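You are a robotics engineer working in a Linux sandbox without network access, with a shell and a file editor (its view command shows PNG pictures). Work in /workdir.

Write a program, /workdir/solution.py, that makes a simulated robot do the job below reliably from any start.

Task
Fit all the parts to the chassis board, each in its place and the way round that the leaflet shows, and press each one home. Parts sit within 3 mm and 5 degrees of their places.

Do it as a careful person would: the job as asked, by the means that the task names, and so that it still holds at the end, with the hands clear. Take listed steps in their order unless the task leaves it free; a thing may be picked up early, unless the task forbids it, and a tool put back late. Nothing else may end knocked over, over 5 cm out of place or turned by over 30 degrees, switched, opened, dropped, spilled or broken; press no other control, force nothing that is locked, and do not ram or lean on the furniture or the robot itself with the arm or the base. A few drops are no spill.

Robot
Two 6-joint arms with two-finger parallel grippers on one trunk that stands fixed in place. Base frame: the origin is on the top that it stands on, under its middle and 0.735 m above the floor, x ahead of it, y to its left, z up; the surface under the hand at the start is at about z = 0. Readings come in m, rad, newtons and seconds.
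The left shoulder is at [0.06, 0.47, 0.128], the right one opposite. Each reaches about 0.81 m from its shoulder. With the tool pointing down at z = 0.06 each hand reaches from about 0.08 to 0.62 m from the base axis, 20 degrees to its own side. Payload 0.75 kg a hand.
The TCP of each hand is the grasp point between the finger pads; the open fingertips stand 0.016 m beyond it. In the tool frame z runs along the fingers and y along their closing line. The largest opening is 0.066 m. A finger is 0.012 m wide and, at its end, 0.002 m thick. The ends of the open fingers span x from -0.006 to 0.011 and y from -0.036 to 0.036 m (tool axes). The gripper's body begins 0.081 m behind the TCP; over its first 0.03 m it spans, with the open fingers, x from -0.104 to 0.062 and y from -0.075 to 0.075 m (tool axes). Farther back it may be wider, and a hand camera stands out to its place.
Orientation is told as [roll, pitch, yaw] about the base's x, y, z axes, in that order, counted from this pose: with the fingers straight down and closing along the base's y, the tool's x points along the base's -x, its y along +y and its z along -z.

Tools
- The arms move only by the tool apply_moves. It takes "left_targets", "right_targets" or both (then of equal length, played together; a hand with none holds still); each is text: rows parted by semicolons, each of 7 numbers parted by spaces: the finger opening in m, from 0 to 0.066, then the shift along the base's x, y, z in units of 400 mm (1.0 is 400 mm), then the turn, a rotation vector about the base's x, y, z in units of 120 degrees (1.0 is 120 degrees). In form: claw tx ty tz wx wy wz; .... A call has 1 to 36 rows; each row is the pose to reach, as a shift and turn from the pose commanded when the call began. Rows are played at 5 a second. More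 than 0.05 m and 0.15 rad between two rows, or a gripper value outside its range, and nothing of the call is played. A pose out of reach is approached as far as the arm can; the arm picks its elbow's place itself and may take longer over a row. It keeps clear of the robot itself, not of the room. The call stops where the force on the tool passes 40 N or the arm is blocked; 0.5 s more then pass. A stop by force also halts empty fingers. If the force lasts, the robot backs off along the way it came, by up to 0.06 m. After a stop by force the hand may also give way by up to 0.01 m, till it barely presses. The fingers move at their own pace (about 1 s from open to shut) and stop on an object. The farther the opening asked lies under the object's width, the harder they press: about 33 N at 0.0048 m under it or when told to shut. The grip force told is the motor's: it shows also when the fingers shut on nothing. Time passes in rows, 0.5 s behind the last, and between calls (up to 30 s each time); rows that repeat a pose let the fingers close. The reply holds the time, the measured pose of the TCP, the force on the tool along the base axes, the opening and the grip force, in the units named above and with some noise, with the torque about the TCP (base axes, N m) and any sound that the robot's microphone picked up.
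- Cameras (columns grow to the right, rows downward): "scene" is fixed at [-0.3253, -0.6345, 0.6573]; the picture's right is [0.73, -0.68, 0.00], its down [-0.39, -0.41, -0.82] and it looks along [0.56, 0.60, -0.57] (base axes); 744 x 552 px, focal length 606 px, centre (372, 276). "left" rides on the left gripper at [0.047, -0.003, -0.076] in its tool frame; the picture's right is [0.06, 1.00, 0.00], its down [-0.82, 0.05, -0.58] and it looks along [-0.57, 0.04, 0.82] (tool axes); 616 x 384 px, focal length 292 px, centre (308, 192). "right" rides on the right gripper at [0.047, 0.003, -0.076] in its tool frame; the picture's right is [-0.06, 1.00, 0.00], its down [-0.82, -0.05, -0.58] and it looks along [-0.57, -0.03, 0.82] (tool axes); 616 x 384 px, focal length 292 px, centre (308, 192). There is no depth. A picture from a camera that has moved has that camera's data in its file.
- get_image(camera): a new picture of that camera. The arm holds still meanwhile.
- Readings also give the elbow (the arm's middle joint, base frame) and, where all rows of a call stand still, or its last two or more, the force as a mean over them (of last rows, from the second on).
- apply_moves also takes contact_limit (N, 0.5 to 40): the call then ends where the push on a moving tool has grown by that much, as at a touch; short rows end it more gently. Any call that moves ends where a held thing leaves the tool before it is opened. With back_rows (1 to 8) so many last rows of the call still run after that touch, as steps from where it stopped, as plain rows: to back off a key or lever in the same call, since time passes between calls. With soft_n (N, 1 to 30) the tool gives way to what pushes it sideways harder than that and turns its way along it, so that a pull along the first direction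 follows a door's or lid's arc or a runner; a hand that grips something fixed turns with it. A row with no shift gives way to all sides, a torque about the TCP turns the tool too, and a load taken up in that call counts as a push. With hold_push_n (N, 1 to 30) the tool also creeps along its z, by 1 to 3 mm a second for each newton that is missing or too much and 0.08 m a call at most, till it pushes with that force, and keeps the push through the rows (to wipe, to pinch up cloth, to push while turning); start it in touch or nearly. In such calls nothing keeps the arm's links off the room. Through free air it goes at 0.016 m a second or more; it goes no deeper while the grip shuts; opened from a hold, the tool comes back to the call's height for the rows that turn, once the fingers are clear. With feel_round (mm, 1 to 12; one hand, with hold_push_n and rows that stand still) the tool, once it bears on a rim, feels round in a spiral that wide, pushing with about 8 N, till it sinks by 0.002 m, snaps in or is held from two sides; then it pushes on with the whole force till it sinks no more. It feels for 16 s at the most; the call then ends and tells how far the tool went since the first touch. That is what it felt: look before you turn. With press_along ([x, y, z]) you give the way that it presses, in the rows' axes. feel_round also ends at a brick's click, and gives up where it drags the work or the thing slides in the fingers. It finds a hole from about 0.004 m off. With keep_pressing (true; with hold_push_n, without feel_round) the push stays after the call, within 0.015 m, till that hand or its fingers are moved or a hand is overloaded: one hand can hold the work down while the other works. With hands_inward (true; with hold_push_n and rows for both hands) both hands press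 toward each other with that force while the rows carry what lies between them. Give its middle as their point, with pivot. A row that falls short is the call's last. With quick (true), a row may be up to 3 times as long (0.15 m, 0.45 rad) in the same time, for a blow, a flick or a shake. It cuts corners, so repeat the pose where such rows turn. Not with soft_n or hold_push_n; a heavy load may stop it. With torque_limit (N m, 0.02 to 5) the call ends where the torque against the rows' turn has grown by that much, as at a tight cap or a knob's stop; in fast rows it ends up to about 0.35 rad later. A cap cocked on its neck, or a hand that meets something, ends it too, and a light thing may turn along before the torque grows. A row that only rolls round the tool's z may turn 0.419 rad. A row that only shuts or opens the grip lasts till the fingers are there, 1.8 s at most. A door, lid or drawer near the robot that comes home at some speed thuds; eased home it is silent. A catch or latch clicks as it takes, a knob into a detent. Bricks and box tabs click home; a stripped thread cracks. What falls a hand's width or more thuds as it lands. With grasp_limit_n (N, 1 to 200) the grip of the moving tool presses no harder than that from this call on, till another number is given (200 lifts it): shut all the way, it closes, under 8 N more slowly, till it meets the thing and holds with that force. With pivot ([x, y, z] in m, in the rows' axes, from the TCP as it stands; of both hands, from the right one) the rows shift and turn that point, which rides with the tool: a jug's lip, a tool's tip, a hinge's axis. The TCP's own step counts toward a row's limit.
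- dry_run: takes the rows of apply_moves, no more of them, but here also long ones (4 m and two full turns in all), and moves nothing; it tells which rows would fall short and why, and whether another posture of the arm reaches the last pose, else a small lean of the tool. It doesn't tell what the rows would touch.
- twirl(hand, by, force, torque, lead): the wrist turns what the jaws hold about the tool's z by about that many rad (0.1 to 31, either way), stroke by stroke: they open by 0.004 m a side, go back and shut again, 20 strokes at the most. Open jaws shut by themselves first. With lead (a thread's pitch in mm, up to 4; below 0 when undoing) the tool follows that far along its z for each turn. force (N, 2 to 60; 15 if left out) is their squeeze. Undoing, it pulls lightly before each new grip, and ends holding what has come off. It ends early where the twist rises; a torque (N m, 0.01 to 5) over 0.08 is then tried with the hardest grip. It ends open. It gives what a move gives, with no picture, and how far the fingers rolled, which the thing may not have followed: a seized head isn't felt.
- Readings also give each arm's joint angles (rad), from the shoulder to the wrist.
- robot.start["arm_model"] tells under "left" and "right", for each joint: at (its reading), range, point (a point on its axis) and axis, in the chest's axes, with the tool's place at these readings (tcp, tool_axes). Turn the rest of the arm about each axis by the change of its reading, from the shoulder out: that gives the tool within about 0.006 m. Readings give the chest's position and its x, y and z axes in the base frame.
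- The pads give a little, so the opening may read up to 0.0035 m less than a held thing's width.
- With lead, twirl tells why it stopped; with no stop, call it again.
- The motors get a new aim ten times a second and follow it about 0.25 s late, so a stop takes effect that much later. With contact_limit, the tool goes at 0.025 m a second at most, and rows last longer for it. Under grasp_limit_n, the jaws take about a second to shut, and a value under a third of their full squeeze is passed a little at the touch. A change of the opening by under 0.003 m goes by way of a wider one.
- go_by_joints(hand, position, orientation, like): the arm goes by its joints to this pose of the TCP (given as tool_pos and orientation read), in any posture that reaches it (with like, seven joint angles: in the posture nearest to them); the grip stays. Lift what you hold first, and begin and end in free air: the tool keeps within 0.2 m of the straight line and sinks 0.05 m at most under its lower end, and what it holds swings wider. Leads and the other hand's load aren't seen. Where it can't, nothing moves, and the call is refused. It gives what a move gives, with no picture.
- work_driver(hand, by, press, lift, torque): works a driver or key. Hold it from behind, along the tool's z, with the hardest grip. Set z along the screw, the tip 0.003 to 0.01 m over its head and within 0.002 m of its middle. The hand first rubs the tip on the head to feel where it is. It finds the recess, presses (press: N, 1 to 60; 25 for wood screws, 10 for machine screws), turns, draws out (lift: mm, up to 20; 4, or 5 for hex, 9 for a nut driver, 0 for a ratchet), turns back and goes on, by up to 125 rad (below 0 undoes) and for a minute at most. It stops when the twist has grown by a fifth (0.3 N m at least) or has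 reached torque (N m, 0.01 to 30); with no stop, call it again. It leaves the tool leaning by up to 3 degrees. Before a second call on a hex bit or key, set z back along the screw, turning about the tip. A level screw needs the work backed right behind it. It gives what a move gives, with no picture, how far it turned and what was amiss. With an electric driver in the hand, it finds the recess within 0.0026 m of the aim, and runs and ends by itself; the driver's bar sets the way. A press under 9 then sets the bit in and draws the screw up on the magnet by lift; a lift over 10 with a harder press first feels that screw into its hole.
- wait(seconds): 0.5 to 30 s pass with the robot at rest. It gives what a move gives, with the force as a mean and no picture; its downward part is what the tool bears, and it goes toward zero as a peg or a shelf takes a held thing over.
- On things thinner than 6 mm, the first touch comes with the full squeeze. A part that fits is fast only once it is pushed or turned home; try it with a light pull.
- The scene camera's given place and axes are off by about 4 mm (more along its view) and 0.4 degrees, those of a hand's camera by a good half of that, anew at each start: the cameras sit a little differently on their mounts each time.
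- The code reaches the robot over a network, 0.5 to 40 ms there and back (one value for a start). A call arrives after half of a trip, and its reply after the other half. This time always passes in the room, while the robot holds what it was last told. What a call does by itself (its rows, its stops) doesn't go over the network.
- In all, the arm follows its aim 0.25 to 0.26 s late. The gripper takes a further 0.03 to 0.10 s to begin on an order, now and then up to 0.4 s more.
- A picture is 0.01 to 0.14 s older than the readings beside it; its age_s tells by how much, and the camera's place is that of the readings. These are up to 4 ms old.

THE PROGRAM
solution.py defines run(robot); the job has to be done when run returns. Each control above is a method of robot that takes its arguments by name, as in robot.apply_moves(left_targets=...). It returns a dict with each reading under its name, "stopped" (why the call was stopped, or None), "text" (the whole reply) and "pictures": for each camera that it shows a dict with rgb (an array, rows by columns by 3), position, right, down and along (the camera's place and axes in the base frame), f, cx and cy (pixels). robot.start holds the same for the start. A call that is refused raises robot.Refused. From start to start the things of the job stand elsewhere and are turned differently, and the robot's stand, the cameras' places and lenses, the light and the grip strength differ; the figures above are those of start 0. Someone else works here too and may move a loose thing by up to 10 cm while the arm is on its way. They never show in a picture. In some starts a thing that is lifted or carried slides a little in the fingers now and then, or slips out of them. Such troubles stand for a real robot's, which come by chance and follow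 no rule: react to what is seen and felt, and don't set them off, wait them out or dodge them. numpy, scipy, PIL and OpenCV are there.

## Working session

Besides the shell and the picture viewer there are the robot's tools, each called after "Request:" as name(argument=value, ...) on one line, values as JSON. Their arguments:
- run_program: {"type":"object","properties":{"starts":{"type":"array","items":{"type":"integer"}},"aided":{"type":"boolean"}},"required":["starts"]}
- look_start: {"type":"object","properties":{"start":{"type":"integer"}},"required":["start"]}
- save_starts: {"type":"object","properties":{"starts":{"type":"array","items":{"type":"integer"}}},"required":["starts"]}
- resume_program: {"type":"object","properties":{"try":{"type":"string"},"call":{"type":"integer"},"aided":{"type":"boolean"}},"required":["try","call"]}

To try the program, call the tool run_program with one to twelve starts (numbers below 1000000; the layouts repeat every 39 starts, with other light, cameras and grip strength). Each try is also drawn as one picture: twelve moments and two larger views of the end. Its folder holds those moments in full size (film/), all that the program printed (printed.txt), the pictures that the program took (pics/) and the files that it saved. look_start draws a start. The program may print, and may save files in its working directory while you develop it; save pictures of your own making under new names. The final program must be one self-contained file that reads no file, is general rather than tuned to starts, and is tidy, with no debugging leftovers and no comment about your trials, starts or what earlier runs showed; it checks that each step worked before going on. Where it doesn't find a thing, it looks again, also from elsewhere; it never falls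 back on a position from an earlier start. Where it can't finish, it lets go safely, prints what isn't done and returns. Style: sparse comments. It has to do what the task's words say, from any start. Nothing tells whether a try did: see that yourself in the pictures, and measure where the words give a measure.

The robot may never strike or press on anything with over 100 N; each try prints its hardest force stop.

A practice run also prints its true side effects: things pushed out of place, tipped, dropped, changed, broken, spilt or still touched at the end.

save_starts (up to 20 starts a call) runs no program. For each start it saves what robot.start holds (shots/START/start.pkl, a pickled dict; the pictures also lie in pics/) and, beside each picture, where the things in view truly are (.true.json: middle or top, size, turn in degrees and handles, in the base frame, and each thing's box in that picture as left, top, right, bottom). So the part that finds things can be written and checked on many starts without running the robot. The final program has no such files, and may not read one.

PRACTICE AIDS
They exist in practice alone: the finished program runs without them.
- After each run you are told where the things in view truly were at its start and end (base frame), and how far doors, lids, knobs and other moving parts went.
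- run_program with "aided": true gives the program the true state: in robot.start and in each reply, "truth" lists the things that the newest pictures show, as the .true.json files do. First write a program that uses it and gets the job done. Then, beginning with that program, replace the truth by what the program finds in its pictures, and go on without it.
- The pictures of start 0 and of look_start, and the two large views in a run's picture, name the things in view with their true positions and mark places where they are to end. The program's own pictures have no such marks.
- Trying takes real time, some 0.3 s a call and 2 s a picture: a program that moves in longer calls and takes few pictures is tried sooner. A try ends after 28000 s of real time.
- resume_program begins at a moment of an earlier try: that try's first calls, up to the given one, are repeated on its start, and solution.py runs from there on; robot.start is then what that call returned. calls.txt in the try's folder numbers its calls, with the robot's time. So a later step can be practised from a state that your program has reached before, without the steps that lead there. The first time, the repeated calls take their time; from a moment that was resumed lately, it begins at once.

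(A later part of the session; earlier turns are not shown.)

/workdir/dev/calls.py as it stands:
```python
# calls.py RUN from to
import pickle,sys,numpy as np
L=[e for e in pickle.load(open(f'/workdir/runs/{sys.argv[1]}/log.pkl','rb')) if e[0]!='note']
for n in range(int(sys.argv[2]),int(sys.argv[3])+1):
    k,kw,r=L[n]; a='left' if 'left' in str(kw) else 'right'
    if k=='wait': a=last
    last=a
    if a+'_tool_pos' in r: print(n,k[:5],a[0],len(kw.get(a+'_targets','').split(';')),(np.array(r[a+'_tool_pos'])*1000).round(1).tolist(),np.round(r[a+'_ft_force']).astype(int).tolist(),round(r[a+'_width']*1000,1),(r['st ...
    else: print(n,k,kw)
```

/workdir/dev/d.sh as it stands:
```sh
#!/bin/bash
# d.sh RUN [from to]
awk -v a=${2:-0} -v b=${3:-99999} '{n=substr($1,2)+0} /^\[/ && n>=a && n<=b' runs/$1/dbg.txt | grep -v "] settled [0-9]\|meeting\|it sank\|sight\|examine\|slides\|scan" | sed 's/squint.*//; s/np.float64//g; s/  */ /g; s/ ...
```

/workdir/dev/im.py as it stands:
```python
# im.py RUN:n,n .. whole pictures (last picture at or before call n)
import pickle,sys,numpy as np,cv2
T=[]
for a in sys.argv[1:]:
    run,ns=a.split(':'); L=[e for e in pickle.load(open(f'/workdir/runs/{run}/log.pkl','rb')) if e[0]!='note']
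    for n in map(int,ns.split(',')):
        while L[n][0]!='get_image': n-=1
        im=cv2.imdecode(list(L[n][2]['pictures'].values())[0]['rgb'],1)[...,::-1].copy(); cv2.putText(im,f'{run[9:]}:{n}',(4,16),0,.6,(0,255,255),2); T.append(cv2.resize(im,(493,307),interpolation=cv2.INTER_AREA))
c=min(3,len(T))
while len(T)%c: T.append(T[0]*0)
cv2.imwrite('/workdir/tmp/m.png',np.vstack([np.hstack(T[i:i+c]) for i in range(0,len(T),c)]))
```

Request:
run_program(starts=[112,114,79,81,83,85,87,90,102,104,116,105])

```text
start 112: the program ran to its end; ended at 2907 s after 1358 calls; force stops 0; side effects: none; picture: runs/024_start112/film.png
truly, at the start (base frame, m): chassis board middle [0.355, -0.07, 0.027], turned -90.0 degrees; green module card middle [0.462, 0.21, 0.043], turned -90.0 degrees; red module card middle [0.38, -0.28, 0.043], turned -90.0 degrees; blue module card middle [0.298, 0.28, 0.043], turned -90.0 degrees; yellow module card middle [0.462, -0.28, 0.043], turned -90.0 degrees; flyback transformer middle [0.47, 0.39, 0.017], turned 17.0 degrees; yellow transformer middle [0.555, -0.443, 0.014], turned 69.0 degrees; gold heat sink middle [0.548, 0.203, 0.009], turned 14.0 degrees; tuner can middle [0.577, 0.288, 0.008], turned 65.0 degrees; large blue capacitor middle [0.183, -0.186, 0.012], turned -88.0 degrees; small brown capacitor middle [0.233, 0.092, 0.021], turned 116.0 degrees; delay line middle [0.24, 0.367, 0.005], turned -175.0 degrees; long chip middle [0.448, -0.48, 0.014], turned 152.0 degrees; mains choke middle [0.186, -0.491, 0.012], turned 34.0 degrees; fuse carrier middle [0.243, 0.146, 0.017], turned 26.0 degrees; blue relay middle [0.207, -0.415, 0.01], turned -116.0 degrees
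truly, at the end (base frame, m): chassis board middle [0.355, -0.07, 0.027], turned -90.0 degrees; green module card middle [0.429, 0.026, 0.064], turned -90.0 degrees; red module card middle [0.429, -0.038, 0.064], turned -89.0 degrees; blue module card middle [0.429, -0.102, 0.064], turned -90.0 degrees; yellow module card middle [0.429, -0.166, 0.063], turned -90.0 degrees; flyback transformer middle [0.376, 0.03, 0.062], turned -90.0 degrees; silver heat sink middle [0.377, -0.024, 0.054], turned -90.0 degrees; yellow transformer middle [0.377, -0.074, 0.05], turned -90.0 degrees; gold heat sink middle [0.377, -0.124, 0.054], turned -90.0 degrees; tuner can middle [0.359, -0.178, 0.06], turned -89.0 degrees; large blue capacitor middle [0.323, 0.033, 0.053], turned -90.0 degrees; small brown capacitor middle [0.323, -0.012, 0.048], turned -90.0 degrees; delay line middle [0.325, -0.061, 0.049], turned -90.0 degrees; long chip middle [0.325, -0.122, 0.045], turned -90.0 degrees; mains choke middle [0.281, 0.034, 0.046], turned -90.0 degrees; fuse carrier middle [0.281, -0.012, 0.049], turned -90.0 degrees
thermistor: it has slid in the fingers
All parts are fitted.
real 4036 in calls 3318, calls 1358 pics 393 sim 2907

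start 114: the program ran to its end; ended at 2747 s after 1258 calls; force stops 0; side effects: none; picture: runs/024_start114/film.png
truly, at the start (base frame, m): chassis board middle [0.305, 0.08, 0.027], turned -90.0 degrees; green module card middle [0.412, 0.36, 0.043], turned -90.0 degrees; red module card middle [0.33, -0.13, 0.043], turned -90.0 degrees; blue module card middle [0.248, 0.43, 0.043], turned -90.0 degrees; yellow module card middle [0.412, -0.13, 0.043], turned -90.0 degrees; flyback transformer middle [0.145, 0.318, 0.022], turned 77.0 degrees; silver heat sink middle [0.478, -0.216, 0.015], turned -90.0 degrees; yellow transformer middle [0.52, -0.291, 0.017], turned -25.0 degrees; tuner can middle [0.354, 0.514, 0.023], turned -156.0 degrees; large blue capacitor middle [0.33, -0.2, 0.039], turned -90.0 degrees; small brown capacitor middle [0.508, 0.396, 0.01], turned 135.0 degrees; delay line middle [0.187, 0.424, 0.016], turned -58.0 degrees; long chip middle [0.148, -0.267, 0.008], turned 93.0 degrees; mains choke middle [0.489, -0.27, 0.008], turned -159.0 degrees; fuse carrier middle [0.467, 0.331, 0.022], turned -11.0 degrees; blue relay middle [0.239, -0.342, 0.01], turned -31.0 degrees
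truly, at the end (base frame, m): chassis board middle [0.305, 0.08, 0.027], turned -90.0 degrees; green module card middle [0.379, 0.175, 0.063], turned -90.0 degrees; red module card middle [0.379, 0.111, 0.063], turned -89.0 degrees; blue module card middle [0.379, 0.049, 0.064], turned -89.0 degrees; yellow module card middle [0.379, -0.017, 0.064], turned -91.0 degrees; flyback transformer middle [0.326, 0.179, 0.061], turned -90.0 degrees; silver heat sink middle [0.327, 0.125, 0.054], turned -90.0 degrees; yellow transformer middle [0.327, 0.075, 0.05], turned -90.0 degrees; gold heat sink middle [0.327, 0.025, 0.054], turned -90.0 degrees; tuner can middle [0.309, -0.028, 0.06], turned -90.0 degrees; large blue capacitor middle [0.273, 0.184, 0.053], turned -90.0 degrees; small brown capacitor middle [0.273, 0.137, 0.048], turned -90.0 degrees; delay line middle [0.275, 0.09, 0.048], turned 90.0 degrees; long chip middle [0.275, 0.028, 0.045], turned -90.0 degrees; mains choke middle [0.231, 0.183, 0.046], turned 90.0 degrees; fuse carrier middle [0.231, 0.137, 0.049], turned -91.0 degrees
All parts are fitted.
real 3874 in calls 3186, calls 1258 pics 375 sim 2747

start 79: the program ran to its end; ended at 2749 s after 1327 calls; force stops 0; side effects: none; picture: runs/024_start79/film.png
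truly, at the start (base frame, m): chassis board middle [0.355, 0.03, 0.027], turned -90.0 degrees; green module card middle [0.462, 0.31, 0.043], turned -90.0 degrees; red module card middle [0.38, -0.18, 0.043], turned -90.0 degrees; blue module card middle [0.298, 0.38, 0.043], turned -90.0 degrees; yellow module card middle [0.462, -0.18, 0.043], turned -90.0 degrees; flyback transformer middle [0.38, 0.53, 0.018], turned 160.0 degrees; silver heat sink middle [0.559, -0.338, 0.009], turned -122.0 degrees; yellow transformer middle [0.299, -0.401, 0.019], turned -60.0 degrees; gold heat sink middle [0.223, 0.295, 0.02], turned -100.0 degrees; tuner can middle [0.231, 0.409, 0.034], turned -140.0 degrees; large blue capacitor middle [0.451, -0.387, 0.012], turned -178.0 degrees; small brown capacitor middle [0.354, 0.442, 0.011], turned 0.0 degrees; delay line middle [0.505, 0.156, 0.016], turned -100.0 degrees; long chip middle [0.248, -0.237, 0.018], turned -91.0 degrees; mains choke middle [0.487, 0.015, 0.019], turned -151.0 degrees; fuse carrier middle [0.556, 0.311, 0.011], turned 93.0 degrees
truly, at the end (base frame, m): chassis board middle [0.355, 0.03, 0.027], turned -90.0 degrees; green module card middle [0.429, 0.126, 0.063], turned -90.0 degrees; red module card middle [0.429, 0.061, 0.064], turned -90.0 degrees; blue module card middle [0.429, -0.002, 0.064], turned -90.0 degrees; flyback transformer middle [0.376, 0.13, 0.062], turned -90.0 degrees; silver heat sink middle [0.377, 0.076, 0.055], turned -90.0 degrees; yellow transformer middle [0.377, 0.026, 0.05], turned -90.0 degrees; gold heat sink middle [0.377, -0.023, 0.054], turned -90.0 degrees; tuner can middle [0.358, -0.078, 0.061], turned -89.0 degrees; large blue capacitor middle [0.323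, 0.134, 0.053], turned -90.0 degrees; small brown capacitor middle [0.323, 0.089, 0.048], turned -90.0 degrees; delay line middle [0.325, 0.04, 0.049], turned 90.0 degrees; long chip middle [0.325, -0.022, 0.045], turned -90.0 degrees; mains choke middle [0.281, 0.135, 0.046], turned 90.0 degrees; fuse carrier middle [0.281, 0.088, 0.049], turned 90.0 degrees; blue relay middle [0.281, 0.042, 0.046], turned 90.0 degrees
red card: it has slid in the fingers
brown capacitor: it has slid in the fingers
delay line: it would not go home
All parts are fitted.
real 3843 in calls 3329, calls 1327 pics 377 sim 2749

start 81: the program ran to its end; ended at 2693 s after 1293 calls; force stops 0; side effects: none; picture: runs/024_start81/film.png
truly, at the start (base frame, m): chassis board middle [0.305, -0.07, 0.027], turned -90.0 degrees; green module card middle [0.412, 0.21, 0.043], turned -90.0 degrees; red module card middle [0.33, -0.28, 0.043], turned -90.0 degrees; blue module card middle [0.248, 0.28, 0.043], turned -90.0 degrees; yellow module card middle [0.412, -0.28, 0.043], turned -90.0 degrees; flyback transformer middle [0.426, 0.367, 0.018], turned 156.0 degrees; silver heat sink middle [0.503, -0.355, 0.009], turned -83.0 degrees; yellow transformer middle [0.506, -0.417, 0.019], turned -45.0 degrees; gold heat sink middle [0.192, 0.144, 0.022], turned -130.0 degrees; tuner can middle [0.514, 0.187, 0.008], turned -60.0 degrees; large blue capacitor middle [0.406, -0.494, 0.012], turned 6.0 degrees; small brown capacitor middle [0.198, 0.366, 0.01], turned -52.0 degrees; delay line middle [0.488, 0.326, 0.009], turned -67.0 degrees; long chip middle [0.303, -0.515, 0.007], turned 111.0 degrees; mains choke middle [0.324, -0.518, 0.014], turned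 -28.0 degrees; blue relay middle [0.182, -0.263, 0.021], turned -180.0 degrees
truly, at the end (base frame, m): chassis board middle [0.305, -0.07, 0.027], turned -90.0 degrees; green module card middle [0.379, 0.027, 0.064], turned -89.0 degrees; red module card middle [0.379, -0.037, 0.064], turned -90.0 degrees; blue module card middle [0.379, -0.102, 0.065], turned -90.0 degrees; yellow module card middle [0.379, -0.165, 0.063], turned -90.0 degrees; silver heat sink middle [0.327, -0.024, 0.055], turned -90.0 degrees; yellow transformer middle [0.327, -0.073, 0.05], turned -90.0 degrees; gold heat sink middle [0.327, -0.124, 0.055], turned -90.0 degrees; tuner can middle [0.309, -0.178, 0.06], turned -90.0 degrees; small brown capacitor middle [0.273, -0.011, 0.048], turned -90.0 degrees; delay line middle [0.275, -0.06, 0.048], turned 90.0 degrees; long chip middle [0.275, -0.122, 0.045], turned -91.0 degrees; mains choke middle [0.231, 0.035, 0.046], turned -90.0 degrees; fuse carrier middle [0.231, -0.012, 0.049], turned -90.0 degrees; blue relay middle [0.231, -0.058, 0.045], turned 90.0 degrees; white thermistor middle [0.231, -0.1, 0.044], turned 90.0 degrees
green card: it has slid in the fingers
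yellow card: it has slid in the fingers
All parts are fitted.
real 3839 in calls 3315, calls 1293 pics 367 sim 2693

start 83: the program ran to its end; ended at 3389 s after 1582 calls; force stops 0; side effects: none; picture: runs/024_start83/film.png
truly, at the start (base frame, m): chassis board middle [0.362, 0.121, 0.027], turned -1.0 degrees; green module card middle [0.462, 0.36, 0.043], turned -90.0 degrees; red module card middle [0.38, -0.13, 0.043], turned -90.0 degrees; blue module card middle [0.298, 0.43, 0.043], turned -90.0 degrees; yellow module card middle [0.462, -0.13, 0.043], turned -90.0 degrees; flyback transformer middle [0.378, 0.36, 0.047], turned -90.0 degrees; silver heat sink middle [0.283, -0.036, 0.02], turned 53.0 degrees; yellow transformer middle [0.521, -0.39, 0.017], turned 13.0 degrees; gold heat sink middle [0.331, 0.522, 0.009], turned 37.0 degrees; tuner can middle [0.56, 0.384, 0.023], turned -14.0 degrees; large blue capacitor middle [0.328, -0.064, 0.024], turned 180.0 degrees; small brown capacitor middle [0.575, 0.458, 0.01], turned 114.0 degrees; delay line middle [0.228, 0.434, 0.016], turned -171.0 degrees; long chip middle [0.246, -0.098, 0.018], turned 101.0 degrees; mains choke middle [0.24, -0.161, 0.019], turned 88.0 degrees; fuse carrier middle [0.544, 0.313, 0.011], turned 26.0 degrees
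truly, at the end (base frame, m): chassis board middle [0.363, 0.121, 0.027], turned -1.0 degrees; green module card middle [0.268, 0.196, 0.063], turned -1.0 degrees; red module card middle [0.332, 0.195, 0.063], turned -1.0 degrees; blue module card middle [0.396, 0.194, 0.063], turned -1.0 degrees; yellow module card middle [0.46, 0.193, 0.064], turned -1.0 degrees; flyback transformer middle [0.263, 0.143, 0.061], turned -1.0 degrees; silver heat sink middle [0.317, 0.143, 0.054], turned -1.0 degrees; yellow transformer middle [0.367, 0.142, 0.05], turned -1.0 degrees; gold heat sink middle [0.416, 0.141, 0.055], turned -1.0 degrees; tuner can middle [0.471, 0.122, 0.06], turned -2.0 degrees; large blue capacitor middle [0.259, 0.091, 0.054], turned -1.0 degrees; small brown capacitor middle [0.304, 0.09, 0.048], turned -1.0 degrees; delay line middle [0.352, 0.091, 0.048], turned -1.0 degrees; long chip middle [0.414, 0.09, 0.045], turned -1.0 degrees; mains choke middle [0.257, 0.049, 0.046], turned 179.0 degrees; fuse carrier middle [0.303, 0.048, 0.049], turned 179.0 degrees
green card: it has slid in the fingers
blue capacitor: it would not go home
long chip: no hand can get at it
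long chip: the fingers did not get hold of it
All parts are fitted.
real 4982 in calls 4171, calls 1582 pics 470 sim 3389

start 85: the program ran to its end; ended at 4204 s after 1852 calls; force stops 0; side effects: none; picture: runs/024_start85/film.png
truly, at the start (base frame, m): chassis board middle [0.355, -0.02, 0.027], turned -90.0 degrees; green module card middle [0.462, 0.26, 0.043], turned -90.0 degrees; red module card middle [0.38, -0.23, 0.043], turned -90.0 degrees; blue module card middle [0.298, 0.33, 0.043], turned -90.0 degrees; yellow module card middle [0.462, -0.23, 0.043], turned -90.0 degrees; flyback transformer middle [0.428, 0.405, 0.028], turned -96.0 degrees; silver heat sink middle [0.499, -0.426, 0.022], turned -26.0 degrees; yellow transformer middle [0.331, -0.182, 0.03], turned 180.0 degrees; gold heat sink middle [0.176, 0.338, 0.009], turned -95.0 degrees; tuner can middle [0.521, 0.394, 0.023], turned -114.0 degrees; large blue capacitor middle [0.548, -0.265, 0.012], turned 93.0 degrees; small brown capacitor middle [0.366, 0.392, 0.014], turned 19.0 degrees; delay line middle [0.227, 0.182, 0.016], turned -13.0 degrees; long chip middle [0.387, -0.448, 0.008], turned 162.0 degrees; mains choke middle [0.297, -0.231, 0.027], turned 90.0 degrees; fuse carrier middle [0.486, 0.01, 0.022], turned 138.0 degrees
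truly, at the end (base frame, m): chassis board middle [0.355, -0.02, 0.027], turned -90.0 degrees; green module card middle [0.429, 0.076, 0.063], turned -89.0 degrees; blue module card middle [0.429, -0.052, 0.064], turned -89.0 degrees; yellow module card middle [0.429, -0.117, 0.063], turned -90.0 degrees; flyback transformer middle [0.376, 0.08, 0.062], turned -90.0 degrees; silver heat sink middle [0.377, 0.026, 0.054], turned -90.0 degrees; gold heat sink middle [0.377, -0.074, 0.054], turned -90.0 degrees; tuner can middle [0.359, -0.128, 0.06], turned -90.0 degrees; large blue capacitor middle [0.323, 0.083, 0.053], turned -90.0 degrees; mains choke middle [0.297, -0.231, 0.027], turned 90.0 degrees; fuse carrier middle [0.378, 0.334, 0.024], turned 89.0 degrees; parts foam middle [0.38, -0.301, 0.017], turned -90.0 degrees; parts foam middle [0.379, 0.265, 0.017], turned -91.0 degrees; grey work board middle [0.37, -0.02, 0.006], turned -90.0 degrees
yellow card: it has slid in the fingers
flyback transformer: it has slid in the fingers
flyback transformer: it would not go home
mains choke: it is nowhere to be seen
fuse carrier: it slipped out of the fingers
fuse carrier: it is nowhere to be seen
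The job takes too long.
Not fitted: mains choke, fuse carrier
real 5770 in calls 4739, calls 1852 pics 623 sim 4204

start 87: the program ran to its end; ended at 2963 s after 1426 calls; force stops 0; side effects: none; picture: runs/024_start87/film.png
truly, at the start (base frame, m): chassis board middle [0.355, 0.03, 0.027], turned -90.0 degrees; green module card middle [0.462, 0.31, 0.043], turned -90.0 degrees; red module card middle [0.38, -0.18, 0.043], turned -90.0 degrees; blue module card middle [0.298, 0.38, 0.043], turned -90.0 degrees; yellow module card middle [0.462, -0.18, 0.043], turned -90.0 degrees; flyback transformer middle [0.596, 0.346, 0.018], turned 75.0 degrees; silver heat sink middle [0.532, -0.416, 0.009], turned 16.0 degrees; yellow transformer middle [0.233, -0.254, 0.03], turned 133.0 degrees; gold heat sink middle [0.244, 0.239, 0.023], turned 61.0 degrees; tuner can middle [0.497, -0.077, 0.034], turned 151.0 degrees; large blue capacitor middle [0.525, -0.158, 0.03], turned -166.0 degrees; small brown capacitor middle [0.407, 0.499, 0.01], turned 108.0 degrees; delay line middle [0.224, 0.337, 0.016], turned 173.0 degrees; long chip middle [0.251, -0.367, 0.018], turned -50.0 degrees; mains choke middle [0.3, -0.17, 0.032], turned 115.0 degrees; fuse carrier middle [0.221, 0.178, 0.022], turned -94.0 degrees
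truly, at the end (base frame, m): chassis board middle [0.355, 0.03, 0.027], turned -90.0 degrees; green module card middle [0.43, 0.126, 0.064], turned -90.0 degrees; red module card middle [0.429, 0.062, 0.063], turned -90.0 degrees; blue module card middle [0.429, -0.002, 0.063], turned -90.0 degrees; yellow module card middle [0.429, -0.066, 0.063], turned -90.0 degrees; flyback transformer middle [0.376, 0.13, 0.061], turned -90.0 degrees; silver heat sink middle [0.377, 0.076, 0.054], turned -90.0 degrees; yellow transformer middle [0.377, 0.026, 0.05], turned 90.0 degrees; gold heat sink middle [0.377, -0.024, 0.054], turned -90.0 degrees; tuner can middle [0.359, -0.078, 0.06], turned -90.0 degrees; large blue capacitor middle [0.323, 0.134, 0.053], turned -90.0 degrees; small brown capacitor middle [0.323, 0.088, 0.048], turned -90.0 degrees; delay line middle [0.325, 0.039, 0.048], turned -90.0 degrees; long chip middle [0.325, -0.022, 0.046], turned -90.0 degrees; mains choke middle [0.281, 0.134, 0.046], turned -90.0 degrees; fuse carrier middle [0.281, 0.088, 0.049], turned -90.0 degrees
yellow card: it has slid in the fingers
brown capacitor: it has slid in the fingers
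short chip: it would not go home
short chip: the fingers did not get hold of it
short chip: the fingers did not get hold of it
All parts are fitted.
real 4277 in calls 3584, calls 1426 pics 415 sim 2963

start 90: the program ran to its end; ended at 3228 s after 1541 calls; force stops 0; side effects: none; picture: runs/024_start90/film.png
truly, at the start (base frame, m): chassis board middle [0.355, 0.03, 0.027], turned -90.0 degrees; green module card middle [0.462, 0.31, 0.043], turned -90.0 degrees; red module card middle [0.38, -0.18, 0.043], turned -90.0 degrees; blue module card middle [0.298, 0.38, 0.043], turned -90.0 degrees; yellow module card middle [0.462, -0.18, 0.043], turned -90.0 degrees; flyback transformer middle [0.452, 0.473, 0.018], turned -152.0 degrees; silver heat sink middle [0.245, -0.291, 0.022], turned 174.0 degrees; yellow transformer middle [0.567, -0.28, 0.014], turned 124.0 degrees; gold heat sink middle [0.354, 0.483, 0.009], turned 75.0 degrees; tuner can middle [0.554, 0.331, 0.008], turned -155.0 degrees; large blue capacitor middle [0.239, -0.333, 0.024], turned 150.0 degrees; small brown capacitor middle [0.333, 0.442, 0.014], turned -162.0 degrees; delay line middle [0.249, 0.425, 0.016], turned -128.0 degrees; long chip middle [0.495, 0.02, 0.018], turned 91.0 degrees; mains choke middle [0.246, -0.404, 0.008], turned -102.0 degrees; fuse carrier middle [0.397, 0.427, 0.022], turned -17.0 degrees
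truly, at the end (base frame, m): chassis board middle [0.356, 0.03, 0.027], turned -90.0 degrees; green module card middle [0.43, 0.126, 0.063], turned -89.0 degrees; red module card middle [0.43, 0.062, 0.063], turned -90.0 degrees; blue module card middle [0.43, -0.002, 0.063], turned -90.0 degrees; yellow module card middle [0.429, -0.066, 0.064], turned -91.0 degrees; flyback transformer middle [0.376, 0.13, 0.061], turned -90.0 degrees; silver heat sink middle [0.377, 0.076, 0.054], turned -90.0 degrees; yellow transformer middle [0.378, 0.026, 0.051], turned -90.0 degrees; gold heat sink middle [0.377, -0.024, 0.054], turned -90.0 degrees; tuner can middle [0.359, -0.078, 0.06], turned -90.0 degrees; large blue capacitor middle [0.324, 0.133, 0.054], turned -90.0 degrees; small brown capacitor middle [0.324, 0.089, 0.049], turned -90.0 degrees; delay line middle [0.326, 0.039, 0.049], turned 90.0 degrees; long chip middle [0.326, -0.022, 0.045], turned -90.0 degrees; mains choke middle [0.282, 0.134, 0.046], turned -90.0 degrees; fuse carrier middle [0.282, 0.088, 0.049], turned 90.0 degrees
red card: it has slid in the fingers
yellow card: it would not go home
tuner: it is no longer where it was
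All parts are fitted.
real 4462 in calls 3746, calls 1541 pics 439 sim 3228

start 102: the program ran to its end; ended at 2995 s after 1442 calls; force stops 0; side effects: none; picture: runs/024_start102/film.png
truly, at the start (base frame, m): chassis board middle [0.355, -0.02, 0.027], turned -90.0 degrees; green module card middle [0.462, 0.26, 0.043], turned -90.0 degrees; red module card middle [0.38, -0.23, 0.043], turned -90.0 degrees; blue module card middle [0.298, 0.33, 0.043], turned -90.0 degrees; yellow module card middle [0.462, -0.23, 0.043], turned -90.0 degrees; flyback transformer middle [0.248, 0.435, 0.017], turned 16.0 degrees; silver heat sink middle [0.526, -0.402, 0.017], turned 44.0 degrees; yellow transformer middle [0.244, -0.452, 0.014], turned 104.0 degrees; gold heat sink middle [0.323, 0.437, 0.009], turned 15.0 degrees; tuner can middle [0.213, 0.241, 0.017], turned 0.0 degrees; large blue capacitor middle [0.506, -0.471, 0.013], turned 58.0 degrees; small brown capacitor middle [0.384, 0.276, 0.034], turned 40.0 degrees; delay line middle [0.544, 0.264, 0.009], turned -136.0 degrees; long chip middle [0.364, -0.466, 0.007], turned 75.0 degrees; blue relay middle [0.511, -0.149, 0.019], turned 144.0 degrees; white thermistor middle [0.242, -0.21, 0.018], turned -92.0 degrees
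truly, at the end (base frame, m): chassis board middle [0.356, -0.02, 0.027], turned -90.0 degrees; green module card middle [0.43, 0.075, 0.063], turned -90.0 degrees; red module card middle [0.43, 0.012, 0.063], turned -90.0 degrees; blue module card middle [0.43, -0.053, 0.064], turned -90.0 degrees; yellow module card middle [0.43, -0.117, 0.063], turned -90.0 degrees; flyback transformer middle [0.376, 0.079, 0.061], turned -90.0 degrees; silver heat sink middle [0.377, 0.026, 0.054], turned -90.0 degrees; yellow transformer middle [0.378, -0.025, 0.05], turned 90.0 degrees; gold heat sink middle [0.377, -0.074, 0.054], turned -90.0 degrees; tuner can middle [0.359, -0.128, 0.061], turned -90.0 degrees; large blue capacitor middle [0.324, 0.084, 0.053], turned -90.0 degrees; small brown capacitor middle [0.324, 0.037, 0.048], turned -90.0 degrees; delay line middle [0.326, -0.011, 0.048], turned -90.0 degrees; long chip middle [0.326, -0.072, 0.045], turned -90.0 degrees; mains choke middle [0.282, 0.084, 0.046], turned 90.0 degrees; fuse carrier middle [0.282, 0.037, 0.049], turned -90.0 degrees
red card: it has slid in the fingers
blue card: it would not go home
blue card: it has slid in the fingers
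yellow card: it would not go home
delay line: it would not go home
long chip: it has slid in the fingers
mains choke: it has slid in the fingers
All parts are fitted.
real 4298 in calls 3740, calls 1442 pics 402 sim 2995

start 104: the program ran to its end; ended at 2702 s after 1246 calls; force stops 0; side effects: none; picture: runs/024_start104/film.png
truly, at the start (base frame, m): chassis board middle [0.355, -0.07, 0.027], turned -90.0 degrees; green module card middle [0.462, 0.21, 0.043], turned -90.0 degrees; red module card middle [0.38, -0.28, 0.043], turned -90.0 degrees; blue module card middle [0.299, 0.28, 0.043], turned -90.0 degrees; yellow module card middle [0.462, -0.28, 0.043], turned -90.0 degrees; flyback transformer middle [0.24, 0.297, 0.039], turned 47.0 degrees; silver heat sink middle [0.56, -0.474, 0.014], turned 83.0 degrees; yellow transformer middle [0.432, -0.511, 0.018], turned -15.0 degrees; gold heat sink middle [0.327, 0.088, 0.03], turned 180.0 degrees; tuner can middle [0.467, 0.359, 0.008], turned 168.0 degrees; large blue capacitor middle [0.536, -0.294, 0.012], turned 91.0 degrees; small brown capacitor middle [0.57, 0.302, 0.01], turned -143.0 degrees; delay line middle [0.301, 0.374, 0.005], turned 66.0 degrees; long chip middle [0.554, -0.413, 0.007], turned 138.0 degrees; mains choke middle [0.462, -0.35, 0.032], turned -90.0 degrees; fuse carrier middle [0.536, 0.177, 0.011], turned -108.0 degrees
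truly, at the end (base frame, m): chassis board middle [0.355, -0.07, 0.027], turned -90.0 degrees; green module card middle [0.429, 0.027, 0.064], turned -91.0 degrees; red module card middle [0.429, -0.039, 0.064], turned -90.0 degrees; blue module card middle [0.429, -0.103, 0.064], turned -90.0 degrees; yellow module card middle [0.429, -0.166, 0.063], turned -90.0 degrees; flyback transformer middle [0.376, 0.03, 0.061], turned -90.0 degrees; silver heat sink middle [0.377, -0.024, 0.055], turned -90.0 degrees; yellow transformer middle [0.377, -0.075, 0.051], turned -90.0 degrees; gold heat sink middle [0.377, -0.125, 0.054], turned -90.0 degrees; tuner can middle [0.359, -0.178, 0.06], turned -90.0 degrees; large blue capacitor middle [0.323, 0.033, 0.053], turned -90.0 degrees; small brown capacitor middle [0.323, -0.013, 0.049], turned -90.0 degrees; delay line middle [0.325, -0.061, 0.049], turned -90.0 degrees; long chip middle [0.325, -0.122, 0.045], turned -90.0 degrees; mains choke middle [0.281, 0.034, 0.046], turned 90.0 degrees; fuse carrier middle [0.281, -0.013, 0.049], turned 90.0 degrees
All parts are fitted.
real 3745 in calls 3079, calls 1246 pics 375 sim 2702

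start 116: the program ran to its end; ended at 3117 s after 1489 calls; force stops 0; side effects: none; picture: runs/024_start116/film.png
truly, at the start (base frame, m): chassis board middle [0.355, 0.03, 0.027], turned -90.0 degrees; green module card middle [0.462, 0.31, 0.043], turned -90.0 degrees; red module card middle [0.38, -0.18, 0.043], turned -90.0 degrees; blue module card middle [0.298, 0.38, 0.043], turned -90.0 degrees; yellow module card middle [0.462, -0.18, 0.043], turned -90.0 degrees; flyback transformer middle [0.379, 0.31, 0.047], turned -90.0 degrees; silver heat sink middle [0.39, -0.424, 0.009], turned -177.0 degrees; yellow transformer middle [0.269, -0.404, 0.018], turned 72.0 degrees; gold heat sink middle [0.173, 0.286, 0.009], turned -124.0 degrees; tuner can middle [0.558, 0.325, 0.023], turned 156.0 degrees; large blue capacitor middle [0.479, -0.006, 0.027], turned -87.0 degrees; small brown capacitor middle [0.236, 0.369, 0.021], turned 88.0 degrees; delay line middle [0.484, 0.174, 0.016], turned -8.0 degrees; long chip middle [0.23, -0.15, 0.018], turned -48.0 degrees; mains choke middle [0.198, -0.307, 0.008], turned -95.0 degrees; fuse carrier middle [0.268, 0.453, 0.011], turned 157.0 degrees
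truly, at the end (base frame, m): chassis board middle [0.355, 0.03, 0.027], turned -90.0 degrees; green module card middle [0.429, 0.126, 0.063], turned -90.0 degrees; red module card middle [0.429, 0.062, 0.063], turned -90.0 degrees; blue module card middle [0.429, -0.002, 0.064], turned -91.0 degrees; yellow module card middle [0.429, -0.066, 0.064], turned -90.0 degrees; flyback transformer middle [0.376, 0.13, 0.061], turned -90.0 degrees; silver heat sink middle [0.377, 0.076, 0.054], turned -90.0 degrees; yellow transformer middle [0.377, 0.026, 0.05], turned -90.0 degrees; gold heat sink middle [0.377, -0.024, 0.054], turned -90.0 degrees; tuner can middle [0.359, -0.078, 0.061], turned -90.0 degrees; large blue capacitor middle [0.323, 0.134, 0.053], turned -90.0 degrees; small brown capacitor middle [0.323, 0.088, 0.049], turned -90.0 degrees; delay line middle [0.325, 0.04, 0.048], turned -90.0 degrees; long chip middle [0.325, -0.022, 0.045], turned -90.0 degrees; mains choke middle [0.281, 0.134, 0.046], turned 90.0 degrees; fuse carrier middle [0.281, 0.087, 0.049], turned 90.0 degrees
red card: it has slid in the fingers
silver heat sink: the fingers did not get hold of it
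blue capacitor: it has slid in the fingers
brown capacitor: it has slid in the fingers
long chip: no hand can get at it
thermistor: it is no longer where it was
All parts are fitted.
real 4333 in calls 3653, calls 1489 pics 450 sim 3117

start 105: the program ran to its end; ended at 2902 s after 1371 calls; force stops 0; side effects: none; picture: runs/024_start105/film.png
truly, at the start (base frame, m): chassis board middle [0.342, 0.034, 0.027], turned 86.0 degrees; green module card middle [0.462, 0.31, 0.043], turned -90.0 degrees; red module card middle [0.38, -0.18, 0.043], turned -90.0 degrees; blue module card middle [0.298, 0.38, 0.043], turned -90.0 degrees; yellow module card middle [0.462, -0.18, 0.043], turned -90.0 degrees; flyback transformer middle [0.564, 0.317, 0.017], turned 72.0 degrees; silver heat sink middle [0.213, -0.217, 0.017], turned -80.0 degrees; yellow transformer middle [0.497, -0.084, 0.03], turned 156.0 degrees; gold heat sink middle [0.238, 0.348, 0.021], turned -132.0 degrees; tuner can middle [0.457, 0.24, 0.04], turned -90.0 degrees; large blue capacitor middle [0.553, -0.252, 0.013], turned -14.0 degrees; small brown capacitor middle [0.479, 0.143, 0.021], turned 132.0 degrees; delay line middle [0.216, 0.296, 0.014], turned -77.0 degrees; long chip middle [0.364, -0.369, 0.018], turned -9.0 degrees; mains choke middle [0.498, 0.005, 0.019], turned 15.0 degrees; blue relay middle [0.456, -0.389, 0.01], turned 134.0 degrees
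truly, at the end (base frame, m): chassis board middle [0.342, 0.034, 0.027], turned 86.0 degrees; green module card middle [0.263, -0.058, 0.064], turned 87.0 degrees; red module card middle [0.266, 0.006, 0.063], turned 87.0 degrees; blue module card middle [0.271, 0.071, 0.063], turned 87.0 degrees; yellow module card middle [0.274, 0.135, 0.063], turned 86.0 degrees; flyback transformer middle [0.315, -0.064, 0.061], turned 86.0 degrees; silver heat sink middle [0.318, -0.01, 0.054], turned 86.0 degrees; yellow transformer middle [0.32, 0.039, 0.051], turned -94.0 degrees; gold heat sink middle [0.324, 0.089, 0.054], turned 86.0 degrees; tuner can middle [0.345, 0.142, 0.06], turned 87.0 degrees; large blue capacitor middle [0.368, -0.072, 0.053], turned 86.0 degrees; small brown capacitor middle [0.37, -0.025, 0.048], turned 86.0 degrees; delay line middle [0.371, 0.022, 0.048], turned -94.0 degrees; long chip middle [0.375, 0.084, 0.045], turned 87.0 degrees; mains choke middle [0.409, -0.074, 0.046], turned -94.0 degrees; fuse carrier middle [0.412, -0.028, 0.049], turned 86.0 degrees
All parts are fitted.
real 3989 in calls 3346, calls 1371 pics 412 sim 2902
```

```bash
cd /workdir
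grep -n "=====\|SETBACK\|pocket" runs/024_start85/dbg.txt | cut -d: -f2 | cut -c1-70 | sed 's/np.float64//' | tr '\n' ';' | cut -c1-2500; echo; grep -A1 "examine \[ *\(29\|30\|28\)[0-9][. ][0-9 ]* *-2[234]" runs/024_start85/dbg.txt | cut -c1-250 | head -20;  grep -A1 "examine \[ *3[678][0-9][. ][0-9 ]* *3[234]" runs/024_start85/dbg.txt | cut -c1-250 | head -20
```

```text
[68] pocket long chip ((0.1800048030878321), array([ 1.04, -;[75] pocket short chip ((0.12989646661487764), array([-0.52,;[291] ===== ahead fuse carrier;[308] ===== green card;[345] ===== red card;[387] ===== blue card;[433] ===== yellow card;[465] SETBACK it has slid in the fingers;[487] ===== flyback transformer;[522] SETBACK it has slid in the fingers;[543] SETBACK it would not go home;[569] ===== silver heat sink;[631] ===== yellow transformer;[669] ===== gold heat sink;[730] ===== tuner;[790] ===== blue capacitor;[860] ===== brown capacitor;[899] ===== delay line;[958] ===== long chip;[1023] ===== mains choke;[1248] SETBACK it is nowhere to be seen;[1248] ===== fuse carrier;[1264] SETBACK it slipped out of the fingers;[1264] ===== fuse carrier;[1527] SETBACK it is nowhere to be seen;[1527] ===== relay;[1562] ===== thermistor;[1623] ===== short chip;[1683] ===== mains choke;

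[182] examine [ 300.   -236.     29.01] 0.84 
[182]    sight [('mains choke', 0.53), ('fuse carrier', 0.07), ('short chip', 0.14), ('long chip', 0.17)]
--
[1084] examine [ 300.   -236.     29.01] 0.49 
[1084]    sight [('mains choke', 0.55), ('fuse carrier', -0.05), ('short chip', 0.2)]
--
[1507] examine [ 296.   -236.     29.01] 0.28 
[1507]    sight [('mains choke', 0.53), ('short chip', 0.1), ('fuse carrier', -0.05)]
[1280] examine [372. 332.  29.] 0.62 
[1280]    sight [('fuse carrier', 0.45), ('thermistor', -0.55), ('relay', -0.53), ('mains choke', -0.46)]
[1287] examine [384. 348.  29.] 0.25 
[1287]    sight [('fuse carrier', 0.44), ('thermistor', -0.68), ('relay', -0.7), ('mains choke', -0.58)]
--
[1320] examine [372. 332.  29.] 0.21 
[1320]    sight [('fuse carrier', 0.45), ('thermistor', -0.51), ('relay', -0.57), ('mains choke', -0.51)]
--
[1774] examine [372. 332.  29.] 0.24 
[1774]    sight [('fuse carrier', 0.46), ('mains choke', -0.52)]
```

View /workdir/runs/024_start85/film.png

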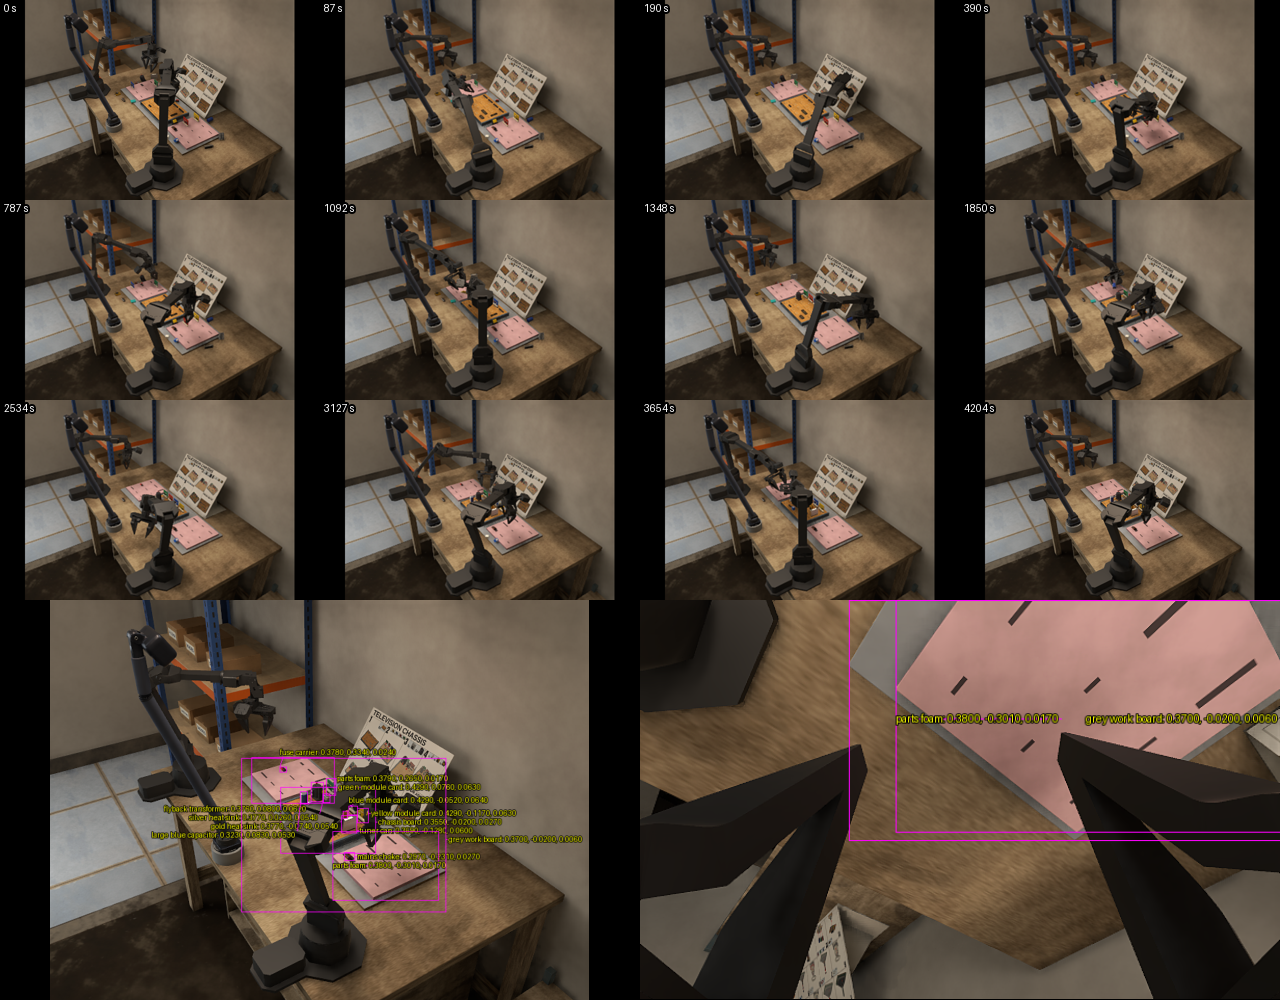

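```bash
cd /workdir; dev/d.sh 024_start85 291 308; dev/d.sh 024_start85 1248 1265; python3 dev/calls.py 024_start85 1257 1265 | cut -c1-200; python3 dev/im.py 024_start85:178,182,1253,1256,1259,1280; for s in 112 114 79 81 83 87 90 102 104 116 105; do echo $s $(grep -c "'heard': 'snap'" runs/024_start$s/dbg.txt) $(grep -c "pop\|thud" runs/024_start$s/dbg.txt) $(grep "] check" runs/024_start$s/dbg.txt | tail -18 | awk '{printf "%s/%s ", $(NF-1), $NF}'); done
```

```text
[291] ===== ahead fuse carrier
[298] LOCATED fuse carrier [486.42 5.9 24.1 ] moved [-0.15 -0.27 -0.2 ] up [0.01 -0. 1. ] share 0.72 lead 10.95
[298] pick left 6.12 pad [2.19 0. 7.55] spare 14.0
[301] pre [0. 0.12 -0.48] 0.71 share 0.68 12.6
[303] width 9.7 for 11.0
[308] ===== green card
[1248] no route right [0.41 -0.33 0.44 0.08 1.48 -1.07] [-1.46 -0.39 0.79 0.04 1.57 -1.24]
[1248] no route right [0.41 -0.33 0.44 0.08 1.48 -1.07] [-1.5 -0.32 0.75 0.06 1.62 -1.15]
[1248] no route right [0.41 -0.33 0.44 0.08 1.48 -1.07] [-1.53 -0.36 0.75 0.05 1.61 -1.33]
[1248] no route right [0.41 -0.33 0.44 0.08 1.48 -1.07] [-1.45 -0.29 0.82 0.11 1.55 -0.27]
[1248] SETBACK it is nowhere to be seen
[1248] ===== fuse carrier
[1256] LOCATED fuse carrier [375.85 325.05 28.11] moved [-2.02 0.11 -6.44] up [-0.68 0.23 0.7 ] share 0.5 lead 10.06
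[1256] pick None 40 pad None spare None
[1256] pick None 40 pad None spare None
[1256] pick None 40 pad None spare None
[1256] pick None 40 pad None spare None
[1256] askew 0 3.14 [0.18 0.13 -0.13] 30.59 27.0 [0.13 -0.02 -0.99]
[1260] pre [-0.12 -0.41 0.17] 1.01 share 0.68 13.33
[1262] width 26.3 for 27.0
[1263] reply {'stopped': 'stopped in row 4 (left hand): the held thing left the tool; the commanded pose is now the measured one'}
[1264] SETBACK it slipped out of the fingers
[1264] ===== fuse carrier
1257 apply l 21 [383.9, 335.4, 84.5] [4, -2, 1] 36.7  
1258 apply l 4 [374.4, 327.1, 81.9] [4, -2, 0] 36.7  
1259 apply l 3 [375.5, 327.1, 67.8] [0, -1, 1] 36.7  
1260 get_image {'camera': 'left'}
1261 apply l 5 [378.6, 325.2, 40.6] [0, 0, 3] 36.7  
1262 apply l 1 [379.3, 324.5, 41.7] [-2, 0, 8] 26.3  
1263 apply l 6 [381.5, 324.4, 55.3] [0, 0, 2] 0.0 stopped in row 4 (le 
1264 wait l 1 [381.4, 324.4, 55.1] [0, 0, 2] 0.0  
1265 go_by l 1 [380.8, 324.8, 55.0] [-1, 1, -1] 0.0  
112 18 0 0.67/0.35 0.53/0.3 0.58/0.29 0.69/0.39 0.5/0.2 0.59/0.18 0.72/0.72 0.59/0.24 0.46/0.41 0.43/0.37 0.47/0.39 0.36/0.36 0.55/0.5 0.57/0.57 0.5/0.5 0.72/0.72 0.88/0.88 0.53/0.43
114 18 0 0.62/0.38 0.65/0.38 0.55/0.36 0.5/0.31 0.58/0.31 0.51/0.2 0.63/0.63 0.6/0.21 0.45/0.43 0.65/0.5 0.57/0.48 0.65/0.65 0.51/0.45 0.74/0.74 0.5/0.5 0.55/0.55 0.64/0.64 0.42/0.35
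79 18 0 0.72/0.37 0.53/0.34 0.62/0.33 0.6/0.37 0.61/0.36 0.56/0.32 0.61/0.61 0.59/0.2 0.57/0.55 0.53/0.45 0.51/0.39 0.53/0.53 0.51/0.44 0.73/0.73 0.52/0.52 0.57/0.57 0.63/0.63 0.41/0.3
81 18 0 0.73/0.42 0.66/0.4 0.66/0.4 0.7/0.32 0.58/0.31 0.63/0.27 0.66/0.66 0.66/0.31 0.45/0.36 0.6/0.49 0.58/0.52 0.65/0.65 0.53/0.49 0.76/0.76 0.6/0.6 0.73/0.73 0.64/0.64 0.49/0.4
83 18 0 0.48/0.2 0.35/0.1 0.38/0.18 0.57/0.28 0.53/0.2 0.44/0.16 0.65/0.65 0.44/0.13 0.32/0.28 0.49/0.4 0.39/0.38 0.41/0.41 0.47/0.41 0.61/0.61 0.42/0.42 0.69/0.69 0.73/0.73 0.37/0.3
87 18 0 0.6/0.37 0.54/0.29 0.57/0.28 0.58/0.32 0.49/0.26 0.51/0.25 0.59/0.59 0.54/0.15 0.36/0.34 0.49/0.36 0.56/0.4 0.52/0.52 0.4/0.37 0.66/0.66 0.4/0.4 0.55/0.55 0.78/0.78 0.44/0.35
90 18 0 0.58/0.37 0.54/0.29 0.67/0.4 0.66/0.42 0.51/0.27 0.58/0.29 0.54/0.54 0.57/0.2 0.54/0.49 0.52/0.51 0.49/0.41 0.6/0.6 0.53/0.49 0.74/0.74 0.53/0.53 0.62/0.62 0.64/0.64 0.45/0.38
102 18 0 0.64/0.33 0.6/0.31 0.57/0.37 0.6/0.34 0.47/0.21 0.5/0.21 0.66/0.66 0.54/0.22 0.46/0.45 0.56/0.41 0.52/0.4 0.55/0.55 0.53/0.46 0.66/0.66 0.51/0.51 0.63/0.63 0.77/0.77 0.5/0.4
104 18 0 0.65/0.26 0.61/0.34 0.65/0.38 0.7/0.42 0.52/0.3 0.49/0.23 0.66/0.66 0.64/0.24 0.56/0.51 0.54/0.41 0.42/0.29 0.48/0.48 0.55/0.5 0.61/0.61 0.46/0.46 0.6/0.6 0.77/0.77 0.51/0.42
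116 18 0 0.72/0.38 0.65/0.39 0.67/0.37 0.67/0.41 0.6/0.31 0.57/0.28 0.63/0.63 0.6/0.24 0.53/0.52 0.54/0.37 0.66/0.5 0.59/0.59 0.52/0.48 0.65/0.65 0.5/0.5 0.65/0.65 0.6/0.6 0.47/0.38
105 18 0 0.68/0.47 0.72/0.46 0.6/0.3 0.75/0.37 0.5/0.24 0.56/0.12 0.63/0.63 0.52/0.13 0.51/0.45 0.52/0.39 0.38/0.32 0.55/0.55 0.48/0.43 0.56/0.56 0.33/0.33 0.61/0.61 0.57/0.57 0.47/0.39
```

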